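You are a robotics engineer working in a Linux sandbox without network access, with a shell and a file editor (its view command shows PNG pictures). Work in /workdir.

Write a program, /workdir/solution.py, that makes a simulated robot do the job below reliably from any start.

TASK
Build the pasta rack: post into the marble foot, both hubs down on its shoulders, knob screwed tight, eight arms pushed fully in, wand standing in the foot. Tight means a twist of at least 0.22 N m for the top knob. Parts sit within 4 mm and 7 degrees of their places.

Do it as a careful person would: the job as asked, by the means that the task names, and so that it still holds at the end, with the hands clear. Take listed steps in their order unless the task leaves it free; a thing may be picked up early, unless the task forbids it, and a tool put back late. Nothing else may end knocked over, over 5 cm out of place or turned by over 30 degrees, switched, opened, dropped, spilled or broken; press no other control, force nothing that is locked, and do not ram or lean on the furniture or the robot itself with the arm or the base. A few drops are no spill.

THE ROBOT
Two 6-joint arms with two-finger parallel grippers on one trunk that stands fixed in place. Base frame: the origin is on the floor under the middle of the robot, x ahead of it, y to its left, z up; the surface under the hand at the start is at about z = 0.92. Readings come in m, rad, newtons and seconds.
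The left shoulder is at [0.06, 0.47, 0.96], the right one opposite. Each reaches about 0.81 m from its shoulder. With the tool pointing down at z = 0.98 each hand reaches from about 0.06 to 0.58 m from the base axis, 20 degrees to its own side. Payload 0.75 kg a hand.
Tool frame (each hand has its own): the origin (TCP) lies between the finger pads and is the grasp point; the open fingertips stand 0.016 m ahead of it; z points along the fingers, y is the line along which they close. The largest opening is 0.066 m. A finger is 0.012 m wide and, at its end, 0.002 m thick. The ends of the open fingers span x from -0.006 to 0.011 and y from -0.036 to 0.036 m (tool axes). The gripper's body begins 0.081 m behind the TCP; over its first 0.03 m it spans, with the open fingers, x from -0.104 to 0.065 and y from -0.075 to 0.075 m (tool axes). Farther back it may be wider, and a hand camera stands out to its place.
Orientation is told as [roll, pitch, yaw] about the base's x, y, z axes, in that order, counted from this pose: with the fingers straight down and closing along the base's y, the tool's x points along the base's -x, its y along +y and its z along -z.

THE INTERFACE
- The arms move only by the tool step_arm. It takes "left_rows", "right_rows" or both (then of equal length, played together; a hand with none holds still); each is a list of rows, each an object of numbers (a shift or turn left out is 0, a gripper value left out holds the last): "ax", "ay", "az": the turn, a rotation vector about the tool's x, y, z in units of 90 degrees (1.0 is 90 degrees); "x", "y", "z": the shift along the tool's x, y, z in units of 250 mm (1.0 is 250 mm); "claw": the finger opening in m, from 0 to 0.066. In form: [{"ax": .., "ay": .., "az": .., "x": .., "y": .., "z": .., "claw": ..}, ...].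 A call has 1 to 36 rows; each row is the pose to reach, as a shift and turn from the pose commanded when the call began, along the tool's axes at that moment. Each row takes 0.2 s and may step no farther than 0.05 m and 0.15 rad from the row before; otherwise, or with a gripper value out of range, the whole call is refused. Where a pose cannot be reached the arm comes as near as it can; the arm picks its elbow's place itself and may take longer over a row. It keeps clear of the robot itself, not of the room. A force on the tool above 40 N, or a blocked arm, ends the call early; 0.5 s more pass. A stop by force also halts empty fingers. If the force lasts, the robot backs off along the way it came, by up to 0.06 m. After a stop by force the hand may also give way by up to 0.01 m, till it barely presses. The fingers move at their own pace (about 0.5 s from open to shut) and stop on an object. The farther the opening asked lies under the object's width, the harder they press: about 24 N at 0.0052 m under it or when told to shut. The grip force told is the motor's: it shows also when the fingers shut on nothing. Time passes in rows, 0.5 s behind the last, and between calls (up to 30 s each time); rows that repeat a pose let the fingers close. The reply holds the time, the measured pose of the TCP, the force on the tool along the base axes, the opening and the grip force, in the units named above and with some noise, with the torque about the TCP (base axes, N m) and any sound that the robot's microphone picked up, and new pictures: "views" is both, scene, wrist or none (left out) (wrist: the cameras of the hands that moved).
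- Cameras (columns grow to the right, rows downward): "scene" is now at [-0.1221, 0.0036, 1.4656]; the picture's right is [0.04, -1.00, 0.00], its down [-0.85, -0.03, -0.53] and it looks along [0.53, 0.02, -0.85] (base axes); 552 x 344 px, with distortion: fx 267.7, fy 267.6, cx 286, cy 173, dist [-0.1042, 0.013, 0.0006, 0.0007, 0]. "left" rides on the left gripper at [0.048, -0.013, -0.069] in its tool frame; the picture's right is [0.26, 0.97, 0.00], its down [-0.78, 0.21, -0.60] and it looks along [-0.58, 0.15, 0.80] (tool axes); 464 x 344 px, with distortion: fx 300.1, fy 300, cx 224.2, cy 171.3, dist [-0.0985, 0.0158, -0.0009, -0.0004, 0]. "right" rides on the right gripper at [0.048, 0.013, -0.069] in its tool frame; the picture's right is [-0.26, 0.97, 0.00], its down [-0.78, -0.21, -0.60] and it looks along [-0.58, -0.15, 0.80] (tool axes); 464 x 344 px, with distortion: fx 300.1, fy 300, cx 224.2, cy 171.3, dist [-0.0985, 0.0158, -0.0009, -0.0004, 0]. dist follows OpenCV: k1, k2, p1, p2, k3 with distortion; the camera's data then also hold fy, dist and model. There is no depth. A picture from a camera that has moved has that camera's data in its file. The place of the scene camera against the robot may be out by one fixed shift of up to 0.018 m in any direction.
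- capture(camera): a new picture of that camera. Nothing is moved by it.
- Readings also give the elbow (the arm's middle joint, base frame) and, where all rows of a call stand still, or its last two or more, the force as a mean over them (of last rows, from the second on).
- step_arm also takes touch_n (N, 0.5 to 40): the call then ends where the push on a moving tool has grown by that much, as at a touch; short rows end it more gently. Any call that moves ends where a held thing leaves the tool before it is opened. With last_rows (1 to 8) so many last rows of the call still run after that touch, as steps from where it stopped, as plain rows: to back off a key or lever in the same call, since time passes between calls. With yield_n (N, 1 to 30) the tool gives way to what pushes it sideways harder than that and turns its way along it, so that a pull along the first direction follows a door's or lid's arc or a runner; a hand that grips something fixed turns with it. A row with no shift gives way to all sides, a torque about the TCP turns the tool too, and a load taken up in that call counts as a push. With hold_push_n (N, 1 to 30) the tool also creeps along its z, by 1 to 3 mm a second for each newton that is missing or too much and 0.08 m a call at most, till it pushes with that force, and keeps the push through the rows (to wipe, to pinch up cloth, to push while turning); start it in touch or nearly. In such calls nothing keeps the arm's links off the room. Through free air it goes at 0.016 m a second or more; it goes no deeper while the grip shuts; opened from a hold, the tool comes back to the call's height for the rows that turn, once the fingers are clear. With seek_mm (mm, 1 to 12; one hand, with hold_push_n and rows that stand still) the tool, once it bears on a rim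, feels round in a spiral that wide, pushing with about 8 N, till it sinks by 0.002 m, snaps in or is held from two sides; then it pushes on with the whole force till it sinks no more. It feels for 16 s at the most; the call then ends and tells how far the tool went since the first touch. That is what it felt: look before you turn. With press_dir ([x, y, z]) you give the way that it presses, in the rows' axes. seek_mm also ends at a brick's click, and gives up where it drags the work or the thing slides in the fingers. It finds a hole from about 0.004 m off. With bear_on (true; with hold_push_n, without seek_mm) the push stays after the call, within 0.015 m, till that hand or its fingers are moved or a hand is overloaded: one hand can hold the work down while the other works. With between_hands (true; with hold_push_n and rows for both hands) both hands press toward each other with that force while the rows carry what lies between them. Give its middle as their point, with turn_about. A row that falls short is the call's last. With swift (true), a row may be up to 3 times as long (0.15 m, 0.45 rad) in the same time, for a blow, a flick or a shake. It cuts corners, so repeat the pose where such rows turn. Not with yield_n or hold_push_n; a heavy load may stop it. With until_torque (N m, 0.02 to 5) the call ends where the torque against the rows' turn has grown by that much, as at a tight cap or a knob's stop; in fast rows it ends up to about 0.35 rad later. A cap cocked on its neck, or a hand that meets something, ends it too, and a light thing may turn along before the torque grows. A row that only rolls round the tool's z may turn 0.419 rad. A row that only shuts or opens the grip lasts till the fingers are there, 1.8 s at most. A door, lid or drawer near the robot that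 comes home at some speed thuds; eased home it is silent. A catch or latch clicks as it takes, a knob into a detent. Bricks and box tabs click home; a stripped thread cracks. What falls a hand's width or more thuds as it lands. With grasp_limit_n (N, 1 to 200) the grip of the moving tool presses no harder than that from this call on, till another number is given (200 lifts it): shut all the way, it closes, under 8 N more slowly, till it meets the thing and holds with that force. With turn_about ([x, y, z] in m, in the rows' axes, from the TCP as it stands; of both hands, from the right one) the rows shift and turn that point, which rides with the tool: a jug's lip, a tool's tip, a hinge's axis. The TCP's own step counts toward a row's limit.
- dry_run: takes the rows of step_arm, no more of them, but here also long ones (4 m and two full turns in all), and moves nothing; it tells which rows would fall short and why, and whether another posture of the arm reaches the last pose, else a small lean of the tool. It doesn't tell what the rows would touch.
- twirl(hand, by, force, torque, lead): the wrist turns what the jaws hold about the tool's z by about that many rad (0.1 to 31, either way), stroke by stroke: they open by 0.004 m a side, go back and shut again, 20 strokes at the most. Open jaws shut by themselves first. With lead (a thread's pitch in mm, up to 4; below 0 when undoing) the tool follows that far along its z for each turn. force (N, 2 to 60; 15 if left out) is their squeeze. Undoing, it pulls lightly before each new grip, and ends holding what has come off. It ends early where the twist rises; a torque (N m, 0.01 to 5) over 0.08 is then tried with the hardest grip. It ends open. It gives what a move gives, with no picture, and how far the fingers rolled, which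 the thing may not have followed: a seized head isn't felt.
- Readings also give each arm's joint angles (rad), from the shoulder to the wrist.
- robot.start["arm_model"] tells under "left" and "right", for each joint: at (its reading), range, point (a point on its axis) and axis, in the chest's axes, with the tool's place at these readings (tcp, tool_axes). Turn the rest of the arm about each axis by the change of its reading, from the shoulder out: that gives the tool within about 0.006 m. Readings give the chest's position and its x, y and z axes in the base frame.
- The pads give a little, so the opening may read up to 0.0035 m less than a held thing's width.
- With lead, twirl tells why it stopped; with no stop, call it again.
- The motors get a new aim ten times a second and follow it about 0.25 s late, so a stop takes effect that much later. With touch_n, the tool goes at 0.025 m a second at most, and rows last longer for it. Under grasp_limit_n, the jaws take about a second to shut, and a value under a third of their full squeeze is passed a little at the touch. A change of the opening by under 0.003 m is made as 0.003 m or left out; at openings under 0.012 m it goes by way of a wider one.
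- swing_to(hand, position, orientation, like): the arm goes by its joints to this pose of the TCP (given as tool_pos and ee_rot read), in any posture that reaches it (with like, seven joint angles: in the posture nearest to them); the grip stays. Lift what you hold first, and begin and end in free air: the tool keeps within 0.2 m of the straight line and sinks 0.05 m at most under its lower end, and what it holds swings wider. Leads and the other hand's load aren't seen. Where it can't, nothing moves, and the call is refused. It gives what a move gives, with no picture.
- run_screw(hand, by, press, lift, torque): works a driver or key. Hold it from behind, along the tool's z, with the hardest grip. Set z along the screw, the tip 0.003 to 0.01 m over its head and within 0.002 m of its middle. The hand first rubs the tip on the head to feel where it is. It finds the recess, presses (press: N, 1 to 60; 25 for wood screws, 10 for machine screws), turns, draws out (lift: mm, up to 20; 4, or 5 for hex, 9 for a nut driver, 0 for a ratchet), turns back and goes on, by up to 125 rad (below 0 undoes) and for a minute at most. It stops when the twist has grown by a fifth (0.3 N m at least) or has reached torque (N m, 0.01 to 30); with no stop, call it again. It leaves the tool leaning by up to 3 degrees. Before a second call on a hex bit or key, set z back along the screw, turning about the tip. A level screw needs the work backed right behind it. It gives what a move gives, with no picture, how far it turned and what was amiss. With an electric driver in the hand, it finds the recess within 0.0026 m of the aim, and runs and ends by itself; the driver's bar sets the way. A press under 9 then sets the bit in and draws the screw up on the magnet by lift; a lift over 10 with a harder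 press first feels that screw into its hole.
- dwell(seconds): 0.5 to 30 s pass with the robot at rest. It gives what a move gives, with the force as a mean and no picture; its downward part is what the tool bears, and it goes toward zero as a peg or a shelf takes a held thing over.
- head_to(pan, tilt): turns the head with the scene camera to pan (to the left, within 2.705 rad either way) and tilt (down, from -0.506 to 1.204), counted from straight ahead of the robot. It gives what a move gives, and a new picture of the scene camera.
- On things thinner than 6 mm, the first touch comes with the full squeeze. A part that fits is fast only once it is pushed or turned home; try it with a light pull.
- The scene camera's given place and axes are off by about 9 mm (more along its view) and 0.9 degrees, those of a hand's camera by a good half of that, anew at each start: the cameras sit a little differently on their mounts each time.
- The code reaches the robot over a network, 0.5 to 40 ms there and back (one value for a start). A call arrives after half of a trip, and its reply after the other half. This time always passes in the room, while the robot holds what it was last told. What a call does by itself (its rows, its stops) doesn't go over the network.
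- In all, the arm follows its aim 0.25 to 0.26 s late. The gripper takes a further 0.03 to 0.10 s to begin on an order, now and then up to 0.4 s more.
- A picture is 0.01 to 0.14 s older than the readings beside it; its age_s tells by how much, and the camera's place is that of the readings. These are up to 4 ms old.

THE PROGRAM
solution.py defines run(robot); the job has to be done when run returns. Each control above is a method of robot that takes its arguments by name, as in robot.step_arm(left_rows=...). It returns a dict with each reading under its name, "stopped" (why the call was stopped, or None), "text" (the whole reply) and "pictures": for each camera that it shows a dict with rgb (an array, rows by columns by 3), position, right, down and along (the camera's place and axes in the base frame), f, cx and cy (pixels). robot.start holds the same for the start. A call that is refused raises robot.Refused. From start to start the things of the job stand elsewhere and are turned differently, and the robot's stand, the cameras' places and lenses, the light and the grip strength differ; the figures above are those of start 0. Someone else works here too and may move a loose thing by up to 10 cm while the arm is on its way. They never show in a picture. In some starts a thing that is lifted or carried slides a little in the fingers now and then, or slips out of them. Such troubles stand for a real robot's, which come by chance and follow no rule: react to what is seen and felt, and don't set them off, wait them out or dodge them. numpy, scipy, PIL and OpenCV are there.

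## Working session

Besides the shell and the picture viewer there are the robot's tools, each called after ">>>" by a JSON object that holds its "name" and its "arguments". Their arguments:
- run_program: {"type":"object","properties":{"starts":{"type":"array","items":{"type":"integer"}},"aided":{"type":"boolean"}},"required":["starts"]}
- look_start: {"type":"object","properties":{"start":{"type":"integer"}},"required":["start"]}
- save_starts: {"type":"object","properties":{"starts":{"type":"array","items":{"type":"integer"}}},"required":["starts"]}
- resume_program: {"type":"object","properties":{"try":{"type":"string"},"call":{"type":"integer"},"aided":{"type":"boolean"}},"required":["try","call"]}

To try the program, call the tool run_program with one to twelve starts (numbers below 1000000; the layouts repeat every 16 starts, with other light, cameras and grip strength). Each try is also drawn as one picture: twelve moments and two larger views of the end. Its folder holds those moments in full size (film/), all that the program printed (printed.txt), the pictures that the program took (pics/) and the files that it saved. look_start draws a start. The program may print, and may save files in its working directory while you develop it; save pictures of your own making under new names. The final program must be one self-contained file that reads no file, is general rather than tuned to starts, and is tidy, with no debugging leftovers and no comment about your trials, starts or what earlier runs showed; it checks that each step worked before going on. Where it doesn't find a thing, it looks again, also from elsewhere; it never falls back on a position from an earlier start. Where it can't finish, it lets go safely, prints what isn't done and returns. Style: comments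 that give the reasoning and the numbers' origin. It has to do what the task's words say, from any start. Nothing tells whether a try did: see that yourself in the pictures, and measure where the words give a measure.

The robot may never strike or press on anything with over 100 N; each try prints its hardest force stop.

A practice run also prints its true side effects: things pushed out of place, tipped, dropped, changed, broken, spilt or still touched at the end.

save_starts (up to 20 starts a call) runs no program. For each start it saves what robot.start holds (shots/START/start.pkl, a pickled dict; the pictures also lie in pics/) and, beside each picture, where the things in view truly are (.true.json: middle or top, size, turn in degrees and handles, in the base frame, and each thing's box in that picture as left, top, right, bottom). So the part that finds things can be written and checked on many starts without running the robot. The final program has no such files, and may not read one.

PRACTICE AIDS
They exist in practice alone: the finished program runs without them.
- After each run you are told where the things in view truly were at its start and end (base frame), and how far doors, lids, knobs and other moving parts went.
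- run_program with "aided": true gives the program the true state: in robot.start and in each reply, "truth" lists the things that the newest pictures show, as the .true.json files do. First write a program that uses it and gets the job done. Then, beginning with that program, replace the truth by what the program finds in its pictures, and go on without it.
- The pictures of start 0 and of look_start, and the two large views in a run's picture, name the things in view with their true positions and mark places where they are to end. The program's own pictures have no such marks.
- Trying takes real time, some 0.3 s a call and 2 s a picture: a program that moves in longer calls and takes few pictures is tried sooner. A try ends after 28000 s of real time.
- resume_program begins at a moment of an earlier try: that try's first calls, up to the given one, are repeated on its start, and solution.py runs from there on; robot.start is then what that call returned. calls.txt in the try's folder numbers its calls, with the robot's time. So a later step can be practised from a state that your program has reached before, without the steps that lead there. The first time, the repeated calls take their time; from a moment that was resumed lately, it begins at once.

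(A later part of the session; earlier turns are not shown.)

```bash
cd /workdir && sed -n 88,180p src/i_hands.py
```

```text
        """Score tool poses. Each station is (its n tool poses, the space there); the arm has to go
        through all in one posture. Gives the indices that work, their first postures and scores."""
        q = arm.solve(stations[0][0]).reshape(-1, 6)
        index = np.arange(len(q)) // 2
        first, ease = q, arm.ease(q)
        passed = []
        for tools, _ in stations:
            keep = ease > 0.02
            index, first, passed = index[keep], first[keep], [p[keep] for p in passed]
            q = arm.solve_near(tools[index], q[keep])
            ease, passed = np.minimum(ease[keep], arm.ease(q)), passed + [q]
        gap = np.where(ease > 0.02, FAR, -1.0)
        for q, (_, space) in zip(passed, stations):
            if (gap > 0).any():
                gap[gap > 0] = np.minimum(gap[gap > 0], space.gaps(q[gap > 0], fine))
        keep = gap > 3 * MM
        score = np.sqrt(np.minimum(gap[keep] / 0.02, 1)) * 1.5 + np.sqrt(np.minimum(ease[keep] / 0.35, 1)) * 1.5
        score += self.whim * self.random.normal(size=len(score))
        return index[keep], first[keep], score - 0.15 * abs(first[keep] - arm.q) @ SWEEP

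    def choices(self, arm, grips_, tools, stations):
        """The best choice for each grip, of tool poses (likenesses x grips)."""
        tools = tools.reshape(-1, 4, 4)
        index, q, score = self.rate(arm, stations(tools))
        grip = index % len(grips_.poses)
        best = {}
        for k in np.argsort(score):
            best[grip[k]] = Choice(score[k] - grips_.costs[grip[k]], arm, grips_, grip[k], tools[index[k]], q[k])
        return best

    def picks(self, part, level=True):
        """The best choice of each arm for each grip. Pads that don't come level tilt what lies on something."""
        picks = []
        for arm, grips_ in product(self.arms, part.grips):
            tools = part.pose() @ part.alike[:, None] @ grips_.poses
            tools[(abs(tools[..., 2, 1]) > 0.1) & level, :3, 3] = np.nan
            space = self.space(arm, grips_.opening, (), touched=[part], alone=True)
            picks += self.choices(arm, grips_, tools, lambda T: [
                (T @ BACK @ BACK, space), (T @ BACK, space), (T @ pose((0, 0, -0.02)), space), (T, space),
                (shifted(T, LIFT), space)]).values()
        return picks

    def seat_choices(self, arm, part, seat, grips_):
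        goal = seat.parent.pose() @ seat.local
        out = goal[:3, 2] * (seat.gates[0] + 0.02)
        space = self.space(arm, grips_.opening, (), without=[part], alone=True)
        choices = self.choices(arm, grips_, goal @ part.alike[:, None] @ grips_.poses, lambda T: [
            (shifted(T, out), space), (shifted(T, out / 2), space), (T, space), (T @ BACK, space)])
        # The nearer the grip is to the end that goes in, the less a small turn in the fingers matters.
        return {k: choice._replace(score=choice.score - 6 * norm(carry(inverse(choice.tool) @ goal, seat.mouth)))
                for k, choice in choices.items()}

    # ----- watching -----

    def watch(self, arm, thing, other, point, enough, anew=False):
        """Look with a free hand from the most telling sides, till the thing's place against the
        other is known well enough at this point, or can't be known better. Gives those that were seen.
        Anew: not from where the hand has just looked."""
        things, seen, latest = [thing, other], set(), []
        for count in range(5):
            rows = self.eyes.doubt_between(thing, other, point)
            if latest == things and self.eyes.doubt(rows) < enough:
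                break
            if arm.claw < WIDE_OPEN and self.space(arm, WIDE_OPEN).gaps(arm.q)[0] > 3 * MM:
                self.motion.fingers(arm, WIDE_OPEN, 1)
            for distances in ((0.14, 0.26), (0.2, 0.42)):
                postures = self.viewpoints(arm, point, distances)
                postures = postures[abs(postures - arm.q) @ SWEEP > 0.12 * (anew or count > 0)]
                if len(postures) > 10:
                    break
            camera = self.eyes.camera(arm)
            left = np.array([self.eyes.doubt_after(camera, arm, q, things, rows) for q in postures])
            if not len(left) or (latest == things and left.min() > 0.88 * self.eyes.doubt(rows)):
                break
            costs = np.log(np.maximum(left, 0.7 * enough)) + 0.25 * abs(postures - arm.q) @ SWEEP
            self.go(arm, postures[costs.argmin()], WIDE_OPEN, shoo=not self.held(self.other(arm)))
            latest = self.eyes.look(arm, things, 9 if count and latest != things else 3)
            seen.update(latest)
        return seen

    def examine(self, part):
        """Look at a held part from across the pads, till it shows how it lies between them."""
        eye, tool = self.other(part.parent), part.parent.pose()
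        for _ in range(4):
            postures = self.viewpoints(eye, tool[:3, 3], (0.2, 0.32))
            if len(postures):
                across = abs((eye.pose(postures) @ eye.lens())[:, :3, 2] @ tool[:3, 1])
                self.go(eye, postures[(across + 0.25 * self.random.normal(size=len(postures))).argmax()], WIDE_OPEN, shoo=False)
                if self.eyes.look(eye, [part], 9):
                    return

    def viewpoints(self, arm, point, distances, count=100):
        """Free postures whose camera has the point in the clear part of its picture."""
```

```bash
cd /workdir && cat src/l_job.py src/j_fitting.py
```

```text
# ---------------------------------------------------------------------------------------------
# The job. What is to do next is read off the parts' state, so a setback only undoes its own step.
# ---------------------------------------------------------------------------------------------

class Job:
    TRIES = 12      # for each step
    def __init__(self, robot):
        self.hands = Hands(robot)
        self.kit, self.eyes, self.motion, self.arms = self.hands.kit, self.hands.eyes, self.hands.motion, self.hands.arms
        self.calibrated, self.inspected, self.failures, self.nudges = set(), set(), Counter(), Counter()
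        # A ValueError comes of numbers that make no sense, such as a pose out of reach.
        self.troubles = (Stuck, robot.Refused, ValueError)

    def todo(self):
        """The parts that aren't home yet, each with its seat, in the task's order."""
        kit = self.kit
        # The rods lie on the right, and a hand has to get at them from above: so the ones nearest
        # to the rack are taken first, and the holes on that side are filled last. A rod that has
        # fallen may lie across others and goes before them, unless it gives trouble.
        holes = [hole for hole in kit.holes if not any(rod.seat is hole for rod in kit.rods)]
        if kit.dark.seat:
            holes.sort(key=lambda hole: -(hole.parent.pose() @ hole.local)[:3, 2] @ (0.7, 0.7, 0))
        rods = sorted((rod for rod in kit.rods if not rod.home),
                      key=lambda rod: (not rod.seat, rod.parent not in self.arms, self.failures[rod] // 3, rod.parent is kit.rest))
        pairs = [(part, kit.seats[part]) for part in (kit.post, kit.pale, kit.dark, kit.knob)]
        pairs += [(rod, rod.seat or holes.pop(0)) for rod in rods] + [(kit.wand, kit.seats[kit.wand])]
        return [(part, seat) for part, seat in pairs if not part.home]

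    def build(self):
        setbacks = Counter()
        while max(setbacks.values(), default=0) < self.TRIES:
            step, part = len(self.todo()), None
            self.hands.whim = min(0.15 * setbacks[step], 0.5)
            try:
                self.loosen_up()
                if setbacks[step] == self.TRIES // 2:
                    self.unload()       # a new grip changes every posture that follows
                self.get_ready()
                if not step:
                    return self.inspect()
                part, seat = self.todo()[0]
                self.fit(part, seat)
            except self.troubles as trouble:
                print(f'Setback: {trouble}.')
                setbacks[step] += 1
                self.failures[part] += 1
                if isinstance(trouble, Lost):
                    self.doubt(trouble.thing)

    # ----- getting ready, from any state that a setback may have left -----

    def loosen_up(self):
        """Notice what has slipped out, and take the fingers off what they aren't to hold."""
        hands = self.hands
        hands.kept_free = []
        for arm in self.arms:
            for part in hands.held(arm):
                if not hands.holds(arm):
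                    part.drop()
            if not hands.held(arm):
                self.motion.fingers(arm, max(arm.claw, arm.opening))
                hands.back_off(arm, 0.012)

    def unload(self):
        for part in self.kit.parts:
            if part.parent in self.arms:
                self.hands.put_down(part)

    def get_ready(self):
        hands = self.hands
        if not self.eyes.head.known:
            # Pan 0 and tilt 0.72 show all of the table that the arms reach.
            self.motion.take(hands.robot.head_to(pan=0.0, tilt=0.72))
            self.eyes.place_head(self.motion.reply['pictures']['scene'])
        for arm in self.arms:
            if arm not in self.calibrated:
                self.search([self.kit.foot])
                self.calibrate(arm)
        # The loose parts are up to 38 mm high; none is left when the wand is to be watched from low down.
        hands.headroom = 0.042 if len(self.todo()) > 1 else 0.0
        for part in self.kit.parts:
            if part.sought and part.parent in self.arms:
                part.sought = False
                hands.examine(part)
        self.search(self.kit.parts)

    def doubt(self, thing):
        """A thing wasn't seen. One that belongs to the rack has only shifted; another is searched for."""
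        if thing.seat or (thing is self.kit.foot and self.kit.post.seat):
            for member in thing.joined():
                member.loosen(3)
        else:
            thing.sought = True

    def search(self, needed):
        """Find those of these parts that are missing, first with the head's camera, then with the hands'."""
        if not any(part.missing for part in needed):
            return
        self.go_home()
        strays = [part for part in needed if part.sought and part.known and part.grips]
        glimpsed = self.scan(self.eyes.capture(self.eyes.head), strays)
        # From that far it can't be told how a fallen part lies, only where the hands should look.
        for part in strays:
            part.sought = True
        views = self.hand_views([part.centre() for part in strays] * 2)
        while any(part.missing for part in needed) and (view := next(views, None)):
            self.scan(view, needed)
        for part in strays:
            part.sought &= not (part.seat or part in glimpsed)
        if any(part.missing for part in needed):
            raise Stuck('not found: ' + ', '.join(part.name for part in needed if part.missing))

    def scan(self, view, fallen):
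        """Search one view for all that is sought. Gives what was found."""
        found = []
        for part in self.kit.parts:
            if part.sought and find(self.eyes, view, part, part in fallen):
                found.append(part)
                for rod in self.kit.rods[::-1]:
                    if rod.parent is part:
                        self.eyes.measure(view, rod)
        return found

    def hand_views(self, first):
        """Views from above of these points, and then of all the table."""
        hands = self.hands
        grid = [(x, way * y, TABLE) for x, y in ((0.35, 0.1), (0.5, 0.1), (0.35, 0.35), (0.52, 0.35), (0.35, 0.55)) for way in (1, -1)]
        for point in np.array(first + grid):
            arm = self.arm_at(point)
            postures = self.high_viewpoints(arm, point)
            if len(postures) and not hands.held(arm):
                steepness = -(arm.pose(postures) @ arm.lens())[:, 2, 2]
                hands.go(arm, postures[(steepness + 0.1 * hands.random.normal(size=len(postures))).argmax()], WIDE_OPEN)
                yield self.eyes.capture(arm)

    def arm_at(self, point):
        return self.arms[int(point[1] < 0)]

    def high_viewpoints(self, arm, point):
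        """An arm that isn't calibrated yet may be 30 mm off, so these keep well clear."""
        postures = self.hands.viewpoints(arm, point, (0.26, 0.32), 200)
        return postures[self.hands.space(arm, WIDE_OPEN).gaps(postures) > 0.035] if len(postures) else postures

    def calibrate(self, arm):
        """Learn an arm's errors by looking at the foot, and at parts on its own side, in five
        unlike postures. If the foot isn't met, a wrong fit has come before: all is taken back."""
        hands, foot = self.hands, self.kit.foot
        near = sorted((part for part in self.kit.parts if not part.missing and part.stuff),
                      key=lambda part: norm(part.centre() - arm.shoulder[:3, 3]))
        take_back, past = self.eyes.remember(), [arm.q]
        for target in (foot, foot, near[min(2, len(near) - 1)], foot, near[0]):
            postures = self.high_viewpoints(arm, target.centre())
            if not len(postures):
                continue
            unlike = np.argsort(np.min([abs(postures - q) @ SWEEP for q in past], 0))
            hands.go(arm, postures[unlike[int(0.7 * len(unlike)) * (len(past) > 1)]], WIDE_OPEN)
            past.append(arm.q)
            if not self.eyes.look(arm, [target], 0) and target is foot:
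                take_back()
                raise Lost(foot)
        hands.go(arm, HOME, shoo=False)
        self.calibrated.add(arm)

    # ----- the steps -----

    def fit(self, part, seat):
        self.inspected.clear()
        if part.seat is None:
            fitting = Fitting(self.hands, part, seat, self.hands.fetch(part, seat))
            fitting.stage()
            fitting.insert(seat.gates)
        if not self.sits(part):
            self.push_again(part)
            if not self.sits(part):
                raise Stuck(f'the {part.name} stands proud of its seat')
        if part is self.kit.knob:
            self.tighten()
        part.home = True

    def tighten(self):
        kit = self.kit
        twist = Screwing(self.hands).tighten()
        # The twist turns post and hubs as far as their square holes let them, and maybe the foot.
        for turned in (kit.foot, kit.post, kit.pale, kit.dark):
            turned.loosen(3)
        kit.knob.lodge(kit.knob.seat, -THREAD * MM, 2 * MM)
        if not self.sits(kit.knob, -THREAD * MM):
            raise Stuck('the knob is firm, but not down on the hub')
        print(f'The knob held against {twist:.2f} N m.')

    def push_again(self, part):
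        """Grip a part that stands proud of its seat, and push it on."""
        seat, choice = part.seat, max(self.hands.picks(part, level=False), key=lambda choice: choice.score, default=None)
        if not choice:
            raise Stuck(f'neither hand can get at the {part.name}')
        self.hands.take(part, choice)
        fitting = Fitting(self.hands, part, seat, choice._replace(tool=choice.arm.pose()))
        fitting.insert([gate for gate in seat.gates if gate < fitting.height() + 3 * MM])

    def sits(self, part, height=0.0):
        """Look whether a part is down to this height in its seat, well within the task's 4 mm and 7
        degrees. A look may take something behind the part for its end, so it takes two to say no."""
        hands, seat, near = self.hands, part.seat, self.arm_at(part.centre())
        low, half = min(part.offset()[2], height), seat.gates[0] / 2
        seen, noes = False, []
        for eye, where, doubt in ((near, low, 2 * MM), (near, low + 2 * MM, 3 * MM), (hands.other(near), half, half)):
            part.lodge(seat, where, doubt)
            shown = part in hands.watch(eye, part, seat.parent, part.centre(), 0.7 * MM, anew=where > low)
            seen |= shown
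            if shown and hands.belief.cov[part.slot, part.slot][2, 2] < (1.5 * MM) ** 2:
                if part.offset()[2] < height + 2.5 * MM and norm(part.offset()[3:5]) < 6 * DEG:
                    return True
                noes.append(part.offset()[2])
                if len(noes) == 2:
                    return False
        part.lodge(seat, max(noes, default=low), 2 * MM)
        if not seen:
            part.sought = True
            raise Stuck(f'the {part.name} is not in its seat')
        return not noes

    def inspect(self):
        """Each push has jolted the rods that were in before, so see that all are still in place.

        A rod has 3.3 degrees of play in its hole. It hangs down by that, which puts its middle
        3.4 mm low; to stay within the task's 4 mm, it must not point sideways as well."""
        # Round the rack, from the far side on: there no fingertip may get behind a rod, and it has to be gripped.
        for rod in sorted(set(self.kit.rods) - self.inspected, key=lambda rod: wrap(heading(rod.pose()[:3, 2]) - 110 * DEG)):
            while True:
                if not self.sits(rod):
                    raise Stuck(f'the {rod.name} has come out a little')
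                rod.home = True
                if abs(rod.offset()[1]) < 1.6 * MM or self.nudges[rod] == 2:
                    break
                self.nudges[rod] += 1
                if not self.nudge(rod):
                    self.push_again(rod)
            self.inspected.add(rod)

    def nudge(self, rod):
        """Push a rod straight with the shut fingertips, if a hand gets there. It swings sideways at
        the lightest touch, so the rack and the other rods feel nothing of this."""
        def straight():
            return twisted(rod.parent.pose() @ rod.seat.local, rod.offset() * [1, 0, 1, 0, 1, 0])
        hands, pokes_, choices = self.hands, pokes(np.sign(rod.offset()[1])), []
        for arm in self.arms:
            space = hands.space(arm, pokes_.opening, (), touched=[rod], alone=True)
            choices += hands.choices(arm, pokes_, straight() @ pokes_.poses, lambda T: [(T @ BACK, space), (T, space)]).values()
        choice = max(choices, key=lambda choice: choice.score, default=None)
        if not choice or choice.score < 1:
            return False
        arm = choice.arm
        hands.approach(rod, choice)
        self.motion.fingers(arm, 0.0)
        goal = straight() @ pokes_.poses[choice.grip]
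        self.motion.settle(arm, goal @ pose((0, 0, -0.016)), 0.7 * MM)
        self.motion.glide(arm, goal, 0.003, hold=1, learn=0)
        self.motion.glide(arm, goal @ BACK, 0.008)
        self.motion.fingers(arm, pokes_.opening)
        return True

    def go_home(self):
        for arm in self.arms:
            self.hands.go(arm, HOME, None if self.hands.held(arm) else WIDE_OPEN)

    def finish(self):
        """Put down what is still held, get the hands clear, and tell what isn't done."""
        for step in (self.loosen_up, self.unload, self.go_home):
            try:
                step()
            except self.troubles as trouble:
                print(f'Setback: {trouble}.')
        for part, _ in self.todo():
            print(f'Not done: the {part.name}.')


def run(robot):
    job = Job(robot)
    job.build()
    job.finish()
# ---------------------------------------------------------------------------------------------
# Putting a held part in its seat.
# ---------------------------------------------------------------------------------------------

class Fitting:
    def __init__(self, hands, part, seat, choice):
        self.hands, self.motion, self.part, self.seat, self.choice = hands, hands.motion, part, seat, choice
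        self.arm, self.eye = choice.arm, hands.other(choice.arm)
        # Which way round it goes in.
        self.like = part.alike[norm(twist_between(self.base() @ part.alike, choice.tool @ part.local())[:, 3:]).argmin()]

    def base(self):
        return self.seat.parent.pose() @ self.seat.local

    def tool(self, height):
        """The tool's pose with the part this far out of its seat."""
        return self.base() @ pose(height * UP) @ self.like @ inverse(self.part.local())

    def error(self):
        """The part's pose against its seat, as a twist about the end that goes in first."""
        mouth = pose(self.seat.mouth)
        return twist_between(self.base() @ mouth, self.part.pose() @ inverse(self.like) @ mouth)

    def height(self):
        return self.error()[2]

    def tip(self):
        return carry(self.part.local() @ inverse(self.like), self.seat.mouth)

    def insert(self, gates):
        """Take the part through these of its seat's gates, push it home and let go."""
        try:
            for gate in gates:
                self.enter(gate)
        except Stuck:
            if self.hands.holds(self.arm):
                self.motion.glide(self.arm, self.tool(self.seat.gates[0] + 0.02), 0.005, learn=0)
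                raise
        # If it has slipped out here, it may well have dropped in; and once it is in its last hole,
        # it is left there whatever happens. The next look will tell how it sits.
        try:
            if not gates:
                self.watch(0.65 * MM)
            if self.hands.holds(self.arm):
                self.push_home()
        finally:
            self.part.lodge(self.seat, 0, 2 * MM)
            self.hands.kept_free = []
            self.hands.let_go(self.arm)

    def stage(self):
        """Bring the part before its seat, and keep the rest of its way free of the other arm."""
        hands, arm, part = self.hands, self.arm, self.part
        passing = np.array([self.choice.q] + [hands.posture(arm, self.choice.tool @ T, self.choice.q) for T in (np.eye(4), BACK)])
        hands.make_room(arm, passing)
        hands.go(arm, self.choice.q)
        hands.check_held(arm, part)
        hands.glance()
        hands.kept_free = [arm_boxes(arm, q, arm.opening) for q in passing] + [boxes_of(part.shape, self.base())]
        part.loosen(3)      # it may have slid in the fingers on the way
        self.watch(0.9 * MM)

    def watch(self, enough):
        things, point = (self.part, self.seat.parent), carry(self.base(), self.seat.mouth + self.height() * UP)
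        seen = self.hands.watch(self.eye, *things, point, enough)
        self.hands.check_held(self.arm, self.part)
        for thing in things:
            if thing not in seen:
                raise Lost(thing)
        if norm(twist_between(self.choice.tool, self.tool(0))[3:]) > 15 * DEG:
            raise Stuck(f'the {self.part.name} has turned in the fingers')

    def enter(self, gate):
        """Get the part well past the rim of a hole. Where it catches, back off and look anew."""
        inside = max(gate - 8 * MM, 0)
        for _ in range(4):
            if self.height() < gate + 5 * MM or self.creep(gate + 5 * MM, 0.01):
                if norm(self.error()[:2]) > 1.2 * MM:
                    self.line_up(gate + 4 * MM)
                self.watch(0.65 * MM)
                self.line_up(gate + 3 * MM)
                if self.creep(inside, 2.5 * MM) and self.height_in_picture() < gate - 4 * MM:
                    return
            self.line_up(self.height() + 8 * MM)
            self.part.loosen(1)
            self.seat.parent.loosen(1)
        raise Stuck(f'the {self.part.name} does not go in')

    def line_up(self, height):
        for count in range(8):
            error = self.error()
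            if norm(error[:2]) < (0.4 + 0.03 * count) * MM and norm(error[3:]) < 0.8 * DEG and abs(error[2] - height) < 1.5 * MM:
                return
            self.motion.glide(self.arm, self.tool(height), hold=1)

    def creep(self, goal, step):
        """Go down to a height in steps, mending the line on the way. Gives whether it got there."""
        height = self.height()
        while height > goal:
            height = max(height - step, goal)
            for _ in range(3):
                self.motion.glide(self.arm, self.tool(height), 0.004, hold=1, learn=0.3)
                if norm(self.error()[:2]) < 0.9 * MM:
                    break
            # In free air the soft arm trails its aim by under 3 mm.
            if self.height() > height + 4.5 * MM:
                return False
        return True

    def height_in_picture(self):
        """The post leans by 2.5 degrees at a touch, which the arm cannot feel, and stands up again
        when let go. So a picture has to tell how far in the part is; it is then forgotten."""
        eyes, things = self.hands.eyes, [self.seat.parent, self.part]
        take_back = eyes.remember()
        self.hands.kit.post.loosen(2 * (self.hands.kit.post.seat is not None))
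        self.part.loosen(0.5)
        eyes.look(self.eye, things)
        height = self.height()
        take_back()
        return height

    def push_home(self):
        """The arm is a spring of 0.75 N/mm, so aiming past the seat pushes with up to 9 N. At a
        rod, the post's lean takes up 9 mm of that, and the foot would tip at 5 N."""
        self.creep(0, 5 * MM if self.height() < 0.02 else 0.01)
        for past in (4, 8, 12):
            self.motion.glide(self.arm, self.tool(-past * MM), 0.003, hold=1, learn=0)
            if self.height_in_picture() < 1.5 * MM:
                break
        # Ease off, but not quite: the arm may overshoot by 2 mm and would draw the part out again.
        self.motion.glide(self.arm, self.tool(-2.5 * MM), 0.003, learn=0)
```

```bash
cd /workdir && cat src/f_vision.py | sed -n 150,363p
```

```text
        slopes = (self.project(np.array([carry(twisted(T, 1e-4 * e), points) for e in np.eye(6)])) - uv) / 1e-4
        drift = slopes.mean(1).T
        gain = cov @ drift.T @ np.linalg.inv(drift @ cov @ drift.T + 0.25 * np.eye(2))
        layers = np.round(heading(normals) / (np.pi / 8)).astype(int) % 8
        # Round by round, ever more closely about the best few of the round before.
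        best, share = np.zeros((1, 6)), 1.0
        while share * doubt > 1.2 and share > 0.03:
            draws = random.multivariate_normal(np.zeros(6), cov * share ** 2, int(np.clip(25 * doubt * share, 40, 400)), method='eigh')
            draws[:len(best)] = 0
            twists, found = best[np.arange(len(draws)) % len(best)] + draws, []
            for twist, placed in zip(twists, twisted(T, twists)):
                score, shift = self.best_shift(self.edge_maps(), layers, self.project(carry(placed, points)),
                                               int(min(2 * doubt * share ** 1.5 + 1, 20)))
                twist = twist + gain @ shift
                found.append((score - 0.1 * twist @ np.linalg.solve(cov, twist), twist))
            best = []
            for _, twist in sorted(found, key=lambda f: -f[0])[:60]:
                if len(best) < 12 and all(abs(moves @ (twist - other)).max() > 2.5 for other in best):
                    best.append(twist)
            best, share = np.array(best), share * 0.35
        return [np.zeros(6), *best[:6]]

    def refine(self, shape, T, cov, twist, screens, masked, reaches):
        """Fit by Gauss-Newton, from a twist of T whose doubt is cov."""
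        prior, turned, swell = np.linalg.inv(cov), shape.profile is not None, 0.0
        for reach in reaches:
            _, uv, normals, moves = self.marks(shape, twisted(T, twist), screens, masked)
            if len(uv) < 8:
                return None
            offsets, strength, clarity = self.edges(uv, normals, reach)
            for _ in range(3):
                misses = (offsets - swell) / reach
                weights = (np.maximum(1 - (misses / 0.9) ** 2, 0) ** 2 / (1 + (misses / 0.25) ** 2)
                           * clarity * strength / (strength + 5) / (self.EDGE * reach / 2) ** 2)
                # The swell is fitted along with the twist, and eliminated from the equations.
                shares = turned * weights / (weights.sum() + 1 / self.SWELL ** 2)
                telling = weights[:, None] * (moves - shares @ moves)
                information = telling.T @ moves
                step = np.linalg.solve(information + prior, telling.T @ offsets - prior @ twist)
                twist, offsets = twist + step, offsets - moves @ step
                swell = shares @ offsets
        met, surprise = np.exp(-((offsets - swell) / 1.1) ** 2) * clarity, twist @ prior @ twist
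        return Fit(twist, information, (information + prior) @ twist, met.mean(), len(met), surprise,
                   (met - 0.33).sum() - 0.25 * surprise)

    def fit(self, shape, T, cov, screens, random, masked=True):
        marks = self.marks(shape, T, screens, masked)
        if len(marks[0]) < 10:
            return None
        starts = self.search(shape, T, cov, marks, random)
        reaches = (5, 4, 3, 2, 2) if len(starts) > 1 else (3, 2, 2)
        fits = [self.refine(shape, T, cov, twist, screens, masked, reaches) for twist in starts]
        return max(filter(None, fits), key=lambda fit: fit.merit, default=None)


# Information and pull are what the picture alone says: its cost is twist' information twist / 2 - pull' twist.
Fit = namedtuple('Fit', 'twist information pull quality count surprise merit')


class Eyes:
    # Shares of a shape's edges that are met: about 0.8 by a right fit, 0.2 to 0.4 by clutter alone.
    GOOD, SURE = 0.47, 0.75

    def __init__(self, robot, belief, arms, things, random):
        self.robot, self.belief, self.arms, self.things, self.random = robot, belief, arms, things, random
        self.head = Thing(belief, 'scene', None)
        self.lenses = dict(robot.start['pictures'])

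    def place_head(self, picture):
        u, _, v = np.linalg.svd(np.transpose([picture['right'], picture['down'], picture['along']]))
        self.head.put(None, pose(picture['position'], u @ v), spread(12, 0.7))

    def remember(self):
        """Gives a function that takes back all that is learnt from now on."""
        mean, cov, notes = self.belief.mean.copy(), self.belief.cov.copy(), [dict(vars(thing)) for thing in self.things]

        def take_back():
            self.belief.mean, self.belief.cov = mean.copy(), cov.copy()
            for thing, note in zip(self.things, notes):
                vars(thing).update(note)
        return take_back

    def solids(self, eye):
        solids = [(thing, thing.shape, thing.pose()) for thing in self.things if not thing.missing]
        for arm in self.arms:
            if arm is not eye:
                frames = arm.frames(arm.q)
                solids += [(None, UPPER_ARM, frames[1]), (None, FOREARM, frames[2]), (None, GRIPPER, frames[-1]),
                           (None, arm.fingers.shape, frames[-1])]
        return solids

    def camera(self, eye, picture=None, masked=True):
        """The view of an arm's camera or the head's; without a picture, only its geometry."""
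        kind, picture = (View, picture) if picture else (Camera, self.lenses[eye.name])
        hulls = [carry(inverse(eye.lens()), hull) for hull in eye.fingers.shape.hulls] if masked and eye is not self.head else []
        camera = kind(picture, self.viewpoint(eye)[0], self.solids(eye), hulls)
        camera.eye = eye
        return camera

    def viewpoint(self, eye, q=None):
        """The pose of a camera, and how that follows the belief."""
        if eye is self.head:
            return eye.pose(), eye.jacobian()
        T, J = eye.pose(q) @ eye.lens(), eye.jacobian(q)
        J[:, eye.mount] = adjoint(T)
        return T, J

    def relation(self, eye, thing, share=1.0):
        """A thing's pose in a camera's axes, and how that follows the belief, in the thing's axes."""
        camera, J = self.viewpoint(eye)
        T = thing.pose()
        return inverse(camera) @ T, adjoint(inverse(T)) @ (thing.jacobian() - share * J)

    def match(self, view, thing, knocks=0, guessed=None):
        """Fit a thing that may have had some knocks. Gives the fit (or None), the pose in the
        camera's axes that it started from, and that pose's doubt without knocks. Guessed: a thing whose
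        place was read off this same picture. That shares most of the camera's error, and proves nothing."""
        view.pose, view.solids = self.viewpoint(view.eye)[0], self.solids(view.eye)
        T, J = self.relation(view.eye, thing, 0.25 if guessed else 1)
        cov = J @ self.belief.cov @ J.T + view.jitter(thing.shape, T)
        own = thing is getattr(view.eye, 'fingers', None)
        return view.fit(thing.shape, T, cov + knocks ** 2 * thing.shake(), view.screens(thing), self.random, masked=not own), T, cov

    def measure(self, view, thing, knocks=0, guessed=None):
        """Learn from a thing's fit if that is good; gives whether it is. While the fit leaves doubt,
        the thing is looked for ever farther off, as far as so many knocks would have moved it."""
        fit, T, cov = self.match(view, thing, 0, guessed)
        for k in (3, 9):
            if k <= knocks and not (fit and fit.quality > self.SURE and fit.surprise < 10):
                wider = self.match(view, thing, k)[0]
                if wider and wider.merit > (fit.merit + 1.5 if fit else 3):
                    fit = wider
        # The black fingers have few edges, but clear ones.
        if not fit or fit.quality < (self.SURE if thing.name == 'fingers' else self.GOOD + 2 / fit.count):
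            return False
        if guessed:
            guessed.loosen(60)
        elif fit.surprise > 25:
            return False
        else:
            knocked = max((k for k in (0, 1, 2, 4, 9) if k <= knocks + 2), key=lambda k: self.evidence(fit, cov, thing, k))
            for member in thing.joined():
                member.loosen(knocked)
        self.learn(view, thing, fit, T)
        return True

    @staticmethod
    def evidence(fit, cov, thing, knocks):
        """How likely (as a log) a fit is after so many knocks. One in twelve looks follows a knock."""
        cov = cov + knocks ** 2 * thing.shake()
        spread_ = np.eye(6) + fit.information @ cov
        return (fit.pull @ cov @ np.linalg.solve(spread_, fit.pull) - np.linalg.slogdet(spread_)[1]) / 2 - 2.5 * (knocks > 0)

    def learn(self, view, thing, fit, T):
        """The Kalman filter's step for a fit that started from T, gone over anew if the belief moves far."""
        belief, jitter = self.belief, view.jitter(thing.shape, T)
        seen, rest, before = twisted(T, fit.twist), fit.pull - fit.information @ fit.twist, belief.mean.copy()
        for _ in range(1 if norm(fit.twist[3:]) < 0.5 * DEG else 3):
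            T, J = self.relation(view.eye, thing)
            cov = J @ belief.cov @ J.T + jitter
            gain = belief.cov @ J.T @ np.linalg.inv(np.eye(6) + fit.information @ cov)
            belief.mean = before + gain @ (rest + fit.information @ (twist_between(T, seen) + J @ (belief.mean - before)))
        belief.cov -= gain @ fit.information @ J @ belief.cov
        belief.cov = (belief.cov + belief.cov.T) / 2
        view.pose = self.viewpoint(view.eye)[0]

    def capture(self, eye):
        """A new view. A hand's own fingers show in it, and tell how its camera sits."""
        picture = self.robot.capture(camera=eye.name)['pictures'][eye.name]
        if eye is not self.head:
            self.measure(self.camera(eye, picture, masked=False), eye.fingers)
        return self.camera(eye, picture)

    def look(self, eye, wanted=(), knocks=3):
        """Take a picture and measure all that it shows. Gives those of the wanted things that were
        seen; these alone are searched for farther off as well."""
        view = self.capture(eye)
        seen = [thing for thing in wanted if self.measure(view, thing, knocks)
                or (knocks > 3 and thing.parent in self.arms and thing.parent is not eye and find_in_hand(self, view, thing))]
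        for thing in self.things:
            if not thing.missing and thing not in wanted and len(thing.shape.points) and self.worth_it(eye, thing):
                self.measure(view, thing)
        return seen

    def worth_it(self, eye, thing):
        """Far things are too small to learn from, and are better not mistaken for their neighbours."""
        return norm(self.relation(eye, thing)[0][:3, 3]) < (0.25 + 4 * thing.shape.girth)

    def doubt_between(self, thing, other, point):
        """The rows that give, from the belief, the error of a thing against another at a point."""
        J = adjoint(pose(-point)) @ (thing.jacobian() - other.jacobian())
        return np.vstack([J[:3], 0.03 * J[3:]])

    def doubt(self, rows):
        return np.sqrt(np.trace(rows @ self.belief.cov @ rows.T))

    def doubt_after(self, camera, eye, q, things, rows):
        """The doubt in those rows that would be left after a picture from this posture."""
        camera.pose, own = self.viewpoint(eye, q)
        J, information, jitter = [], [], []
        for thing in things:
            T = inverse(camera.pose) @ thing.pose()
            moves = camera.marks(thing.shape, T, camera.screens(thing))[3]
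            if len(moves) < 14:
                return 3 * self.doubt(rows)     # it wouldn't even show
            moves = moves - moves.mean(0) * (thing.shape.profile is not None)
            J.append(adjoint(inverse(thing.pose())) @ (thing.jacobian() - own))
            information.append(moves.T @ moves * 0.5 / View.EDGE ** 2)
            jitter.append(camera.jitter(thing.shape, T))
        J, information, cov = np.vstack(J), block_diag(*information), self.belief.cov.copy()
        cov[eye.slop, eye.slop] += np.diag(eye.SLOP ** 2)
        link, spread_ = rows @ cov @ J.T, J @ cov @ J.T + block_diag(*jitter)
        learnt = link @ np.linalg.solve(np.eye(len(J)) + information @ spread_, information @ link.T)
        return np.sqrt(np.trace(rows @ cov @ rows.T - learnt))
```

```bash
cd /workdir && cat tmp/inj.py; echo ------; cat src/e_motion.py; echo -----; cat src/d_space.py
```

```text
def inject(R,J,plan):
    """plan: {part: 'drop'|'slide'}; happens once, somewhere on a way with that part in hand."""
    H=J.hands; M=H.motion; of=M.follow; rnd=np.random.default_rng(int(abs(R.start['right_joint angles'][0])*1e6)+R.n)
    ot=M.travel; state={'on':False}
    def travel(arm,way,**k):
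        state['on']=True
        try: return ot(arm,way,**k)
        finally: state['on']=False
    def follow(arm,path,**k):
        held=H.held(arm)
        if state['on'] and held and held[0] in plan and len(path)>3:
            part=held[0]; kind=plan.pop(part); cut=int(rnd.integers(1,len(path)))
            of(arm,path[:cut],learn=0); rows=arm.name+'_rows'
            log(R,f'INJECT {kind} {part.name} at {np.round(part.centre(),3)}')
            if kind=='drop':
                R.step_arm(**{rows:[dict(claw=min(arm.width+0.016,0.066))]*4+[dict(claw=0.0)]*4}); M.take(R.dwell(seconds=1))
                raise Stuck('injected drop')
            R.step_arm(**{rows:[dict(claw=0.0)]*2},grasp_limit_n=1.5); M.take(R.step_arm(**{rows:[dict(claw=0.0)]*3},grasp_limit_n=200))
            return of(arm,path[cut:],**k)
        return of(arm,path,**k)
    M.travel,M.follow=travel,follow
def main(R,J):
    K=J.kit; rnd=np.random.default_rng(int(sum(abs(x) for x in R.start['right_tool_pos']+R.start['left_tool_pos'])*1e4)+int(R.start['pictures']['scene']['f']*1000))
    plan={}
    big=[K.post,K.pale,K.dark,K.knob][rnd.integers(4)]
    if rnd.random()<0.7: plan[big]='drop' if rnd.random()<0.7 else 'slide'
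    st=rnd.permutation(9)[:3]; sticks=K.rods+[K.wand]
    plan[sticks[st[0]]]='slide'; plan[sticks[st[1]]]='drop'; plan[sticks[st[2]]]='drop'
    log(R,'PLAN '+str({p.name:k for p,k in plan.items()}))
    inject(R,J,plan); J.build(); J.finish()
def run(robot):
    dev_run(robot,main=main)
------
# ---------------------------------------------------------------------------------------------
# Moving. A joint stands still while its aim moves within a band of friction, and trails the aim
# by that band's edge. So every aim is set ahead by the edge, and the edges are learnt as it goes.
# ---------------------------------------------------------------------------------------------

class Motion:
    BAND = np.array([0.002, 0.013, 0.007, 0.002, 0.004, 0.002])     # half its width, in rad
    STILL = 0.00015 / SWEEP

    def __init__(self, robot, arms):
        self.robot, self.arms = robot, arms
        self.reply = None
        self.edges = {arm: np.zeros((2, 6)) for arm in arms}        # learnt, going up and down
        self.ways = {arm: np.zeros(6) for arm in arms}
        self.take(robot.start)

    def take(self, reply):
        self.reply = reply
        for arm in self.arms:
            arm.read(reply)

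    def lag(self, arm, q, ways):
        """Reading minus aim for joints that have last moved these ways (1, -1 or 0: not known)."""
        _, _, fore, rolled, _, tool = links(arm.side, q)
        out = [float(f[:3, 3] @ turn('z', arm.side * q[0])[:3, 0]) for f in (fore, rolled, tool)]
        sag = np.array([0, 0.02 * out[0] + 0.02 * out[1] + 0.012 * out[2], 0.0065, 0, 0, 0])
        up, down = self.edges[arm]
        return sag - ways * self.BAND + (up + down) / 2 + ways * (up - down) / 2

    def told_pose(self, arm, q):
        return arm.shoulder @ links(arm.side, q)[-1]

    def sync(self, arm):
        """Make the aim known again: swing_to is the one call that takes it outright."""
        aim = np.clip(arm.q - self.lag(arm, arm.q, np.zeros(6)), LOWEST, HIGHEST)
        T = self.told_pose(arm, aim)
        angles = Rotation.from_matrix(T[:3, :3] @ FINGERS_DOWN).as_euler('xyz')
        try:
            self.take(self.robot.swing_to(hand=arm.name, position=T[:3, 3].tolist(), orientation=angles.tolist(),
                                          like=np.insert(aim, 2, 0.0).tolist()))
        except self.robot.Refused:
            aim = arm.q.copy()      # which is where a stop leaves it
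        arm.aim, self.ways[arm] = aim, np.zeros(6)

    def play(self, arm, aims, **options):
        """Send joint aims as rows, split to stay under 0.05 m and 0.15 rad a row and 36 a call."""
        rows = [arm.aim]
        for aim in aims:
            step = twist_between(self.told_pose(arm, rows[-1]), self.told_pose(arm, aim))
            count = int(max(norm(step[:3]) / 0.04, norm(step[3:]) / 0.125, abs(aim - rows[-1]).max() / 0.16)) + 1
            rows += list(np.linspace(rows[-1], aim, count + 1)[1:])
        views = options.pop('views', 'none')
        for first in range(1, len(rows), 36):
            batch = np.array(rows[first:first + 36])
            steps = twist_between(self.told_pose(arm, arm.aim), self.told_pose(arm, batch))
            steps /= [0.25] * 3 + [np.pi / 2] * 3
            sent = [dict(zip(('x', 'y', 'z', 'ax', 'ay', 'az'), step.tolist()), claw=arm.claw) for step in steps]
            self.take(self.robot.step_arm(**{arm.name + '_rows': sent}, **options,
                                          views=views if first + 36 >= len(rows) else 'none'))
            arm.aim = batch[-1]
            short = any(key.startswith(arm.name + ' hand') for key in self.reply)
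            if self.reply['stopped'] or short or abs(arm.q - arm.aim).max() > 0.3:
                arm.aim, self.ways[arm] = None, np.zeros(6)
                raise Stuck(f'the {arm.name} arm was stopped: {self.reply["stopped"] or "out of reach"}')

    def follow(self, arm, path, hold=0, learn=0.6, **options):
        """Lead the joints through these readings, one row each, then hold still for some rows."""
        if arm.aim is None:
            self.sync(arm)
        at, aim, ways, aims = arm.q, arm.aim, self.ways[arm], []
        for q in path:
            moves = abs(q - at) > self.STILL
            ways = np.where(moves, np.sign(q - at), ways)
            aim, at = np.where(moves, q - self.lag(arm, q, ways), aim), np.where(moves, q, at)
            aims.append(aim)
        moved, travel = at != arm.q, norm(at - arm.q)
        self.play(arm, aims + [aim] * hold, **options)
        self.ways[arm] = ways
        surprise = np.where(moved, arm.q - aim - self.lag(arm, arm.q, ways), 0) * learn
        # After a long way the sag has changed, which moves both edges; else only the one in use.
        shared = min(travel / 0.5, 0.7)
        self.edges[arm] += surprise * np.array([np.where(ways > 0, 1, shared), np.where(ways < 0, 1, shared)])
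        self.edges[arm] = np.clip(self.edges[arm], -0.025, 0.025)

    def travel(self, arm, way, **options):
        """Go along a planned way, with a halt at each corner so that it isn't cut."""
        path = []
        for a, b in zip(way, way[1:]):
            tools = self.told_pose(arm, np.linspace(a, b, 9))
            steps = twist_between(tools[:-1], tools[1:])
            count = int(8 * max(norm(steps[:, :3]).max() / 0.036, norm(steps[:, 3:]).max() / 0.115)) + 2
            path += [a + (b - a) * t for t in np.r_[0.3, 1:count, count - 0.3, count, count] / count]
        self.follow(arm, path, **options)

    def line(self, arm, goal, step):
        """Readings along the straight way to a true pose, in steps (m) of at most this length."""
        start = arm.pose()
        whole = twist_between(start, goal)
        count = int(max(norm(whole[:3]), 0.2 * norm(whole[3:])) / step) + 1
        path = [arm.q]
        for T in twisted(start, np.arange(1, count + 1)[:, None] / count * whole):
            path.append(arm.solve_near(T, path[-1]))
        if np.isnan(path).any():
            raise Stuck(f'the {arm.name} arm cannot go straight to its goal')
        return path[1:]

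    def glide(self, arm, goal, step=0.012, **options):
        self.follow(arm, self.line(arm, goal, step), **options)

    def miss(self, arm, goal, point=(0, 0, 0)):
        """How far a point that rides with the tool is from its goal; 1 degree counts as 1.5 mm."""
        tool = arm.pose()
        return max(norm(carry(tool, point) - carry(goal, point)), norm(twist_between(tool, goal)[3:]) * 1.5 * MM / DEG)

    def settle(self, arm, goal, within=0.4 * MM, point=(0, 0, 0), tries=5):
        for _ in range(tries):
            if self.miss(arm, goal, point) < within:
                break
            self.glide(arm, goal, hold=1)

    def fingers(self, arm, width, rows=3, **options):
        if arm.aim is None:
            self.sync(arm)
        arm.claw = float(np.clip(width, 0, WIDE_OPEN))
        self.play(arm, [arm.aim] * rows, **options)
-----
# ---------------------------------------------------------------------------------------------
# Free space. Everything is a set of boxes, and ways are planned in joint space.
# ---------------------------------------------------------------------------------------------

class Stuck(Exception):
    """A step didn't work; the caller may look again and try anew."""


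FAR = 0.04      # gaps are only worked out up to this
# Besides the worktop and the robot's own stand: the kitchen's things stand behind the parts, a
# row of low ones first, then jugs and machines. Their zones are kept free as a whole.
WORKTOP = Shape().box((200, -1200, 0), (1500, 1200, 920))
ROOM = Shape().box((-400, -700, 0), (200, 700, 890)).box((-400, -130, 0), (0, 130, 1700))
ROOM.box((690, -900, 0), (1500, 900, 1400)).box((540, -900, 0), (700, -230, 1090))
BACK_ROW = Shape().box((550, -230, 0), (700, 900, 990))
PLINTH = Shape().box((-170, -90, -80), (90, 90, 45))


def boxes_of(shape, T):
    return T[..., None, :, :] @ shape.boxes, shape.halves


def joined(sets):
    return np.concatenate([s[0] for s in sets], -3), np.concatenate([s[1] for s in sets])


def gaps_between(moving, others):
    """For each of n placings of a set of boxes, its least gap to the other boxes.

    The gap is the widest separation along the 15 axes that can part two boxes."""
    (A, half_a), (B, half_b) = moving, others
    B = np.broadcast_to(B, (len(A),) + B.shape[-3:])
    reach_a, reach_b = (np.einsum('nkij,kj->nki', abs(T[..., :3, :3]), h) for T, h in ((A, half_a), (B, half_b)))
    apart = abs(A[:, :, None, :3, 3] - B[:, None, :, :3, 3]) - reach_a[:, :, None] - reach_b[:, None]
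    n, i, j = np.nonzero((apart < FAR).all(-1))
    D = inverse(A[n, i]) @ B[n, j]
    own, their = np.broadcast_to(np.eye(3), (len(n), 3, 3)), np.swapaxes(D[:, :3, :3], 1, 2)
    axes = unit(np.concatenate([own, their, np.cross(own[:, :, None], their[:, None]).reshape(-1, 9, 3)], 1))
    gap = (abs(axes @ D[:, :3, 3:]) - abs(axes) @ half_a[i, :, None]
           - abs(axes @ D[:, :3, :3]) @ half_b[j, :, None])[..., 0]
    least = np.full(len(A), FAR)
    np.minimum.at(least, n, np.where(norm(axes) > 0.5, gap, -1.0).max(1))
    return least


def hand_boxes(tool, width):
    """The gripper's body and its fingers, as two sets."""
    return boxes_of(GRIPPER, tool), boxes_of(fingers_shape(width), tool)


def arm_boxes(arm, q, width):
    frames = arm.frames(q)
    return joined([boxes_of(UPPER_ARM, frames[1]), boxes_of(FOREARM, frames[2]), *hand_boxes(frames[-1], width)])


class Space:
    """What one arm may bump into, with the fingers this wide and these (shape, pose) loads."""

    def __init__(self, arm, obstacles, width, loads=(), touched=()):
        self.arm, self.width, self.loads = arm, width, loads
        self.obstacles = joined(obstacles)
        self.touched = joined(touched) if touched else None     # these only fingers and load may touch
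        self.plinth = boxes_of(PLINTH, arm.shoulder)

    def gaps(self, q, fine=1):
        """The least gap at each posture; that of fingers and load counts fine times."""
        frames = self.arm.frames(np.atleast_2d(q))
        body, fingers = hand_boxes(frames[-1], self.width)
        upper, fore = boxes_of(UPPER_ARM, frames[1]), boxes_of(FOREARM, frames[2])
        loads = [boxes_of(shape, frames[-1] @ T) for shape, T in self.loads]
        hand = joined([body, fingers] + loads)
        gaps = [gaps_between(joined([upper, fore, body]), self.obstacles),
                gaps_between(joined([fingers] + loads), self.obstacles) * fine,
                gaps_between(hand, self.plinth), gaps_between(hand, upper)]
        if loads:
            gaps.append(gaps_between(joined(loads), fore))
        if self.touched:
            gaps.append(gaps_between(joined([upper, fore, body]), self.touched))
        return np.min(gaps, 0)

    def route(self, start, goal, margin, random):
        """Joint angles to go by, from start to goal (RRT-connect, then shortcuts), or None."""
        ends = np.array([start, goal])
        at_ends = np.minimum(self.gaps(ends) - 1.5 * MM, margin)

        def free(a, b):
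            q = np.linspace(a, b, int(abs(b - a) @ SWEEP / 0.012) + 2)
            # Near its ends a way may be as tight as they are.
            from_ends = abs(q[:, None] - ends) @ SWEEP
            needed = np.minimum(margin, (at_ends + 0.1 * np.maximum(from_ends - 0.03, 0)).min(1))
            return all((self.gaps(q[part]) >= needed[part]).all()
                       for part in (slice(2, None, 5), np.arange(len(q)) % 5 != 2) if len(q[part]))

        if free(start, goal):
            return [start, goal]
        trees = [([start], [None]), ([goal], [None])]
        for attempt in range(900):
            (nodes, parents), (others, _) = trees[attempt % 2], trees[1 - attempt % 2]
            wish = np.clip(start + random.random() * (goal - start) + random.normal(size=6) * ROAM, LOWEST, HIGHEST)
            near = int((abs(nodes - wish) @ SWEEP).argmin())
            new = nodes[near] + (wish - nodes[near]) * min(1, random.uniform(0.05, 0.4) / (abs(wish - nodes[near]) @ SWEEP))
            if not free(nodes[near], new):
                continue
            nodes.append(new)
            parents.append(near)
            meet = int((abs(others - new) @ SWEEP).argmin())
            if free(new, others[meet]):
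                way = []
                for (nodes, parents), k in zip(trees, (len(nodes) - 1, meet)[::1 - 2 * (attempt % 2)]):
                    way.reverse()
                    while k is not None:
                        way.append(nodes[k])
                        k = parents[k]
                return self.shortened(way, free)
        return None

    @staticmethod
    def shortened(way, free):
        short, k = [way[0]], 0
        while k < len(way) - 1:
            k = next(j for j in range(len(way) - 1, k, -1) if j == k + 1 or free(way[k], way[j]))
            short.append(way[k])
        for _ in range(3):
            for k in range(1, len(short) - 1):
                nearer = short[k] + 0.35 * ((short[k - 1] + short[k + 1]) / 2 - short[k])
                if free(short[k - 1], nearer) and free(nearer, short[k + 1]):
                    short[k] = nearer
        return short


SWEEP = np.array([0.6, 0.6, 0.45, 0.2, 0.22, 0.12])     # m that the hand sweeps per rad of each joint
ROAM = np.array([0.4, 0.5, 0.5, 0.8, 0.8, 0.8])
```

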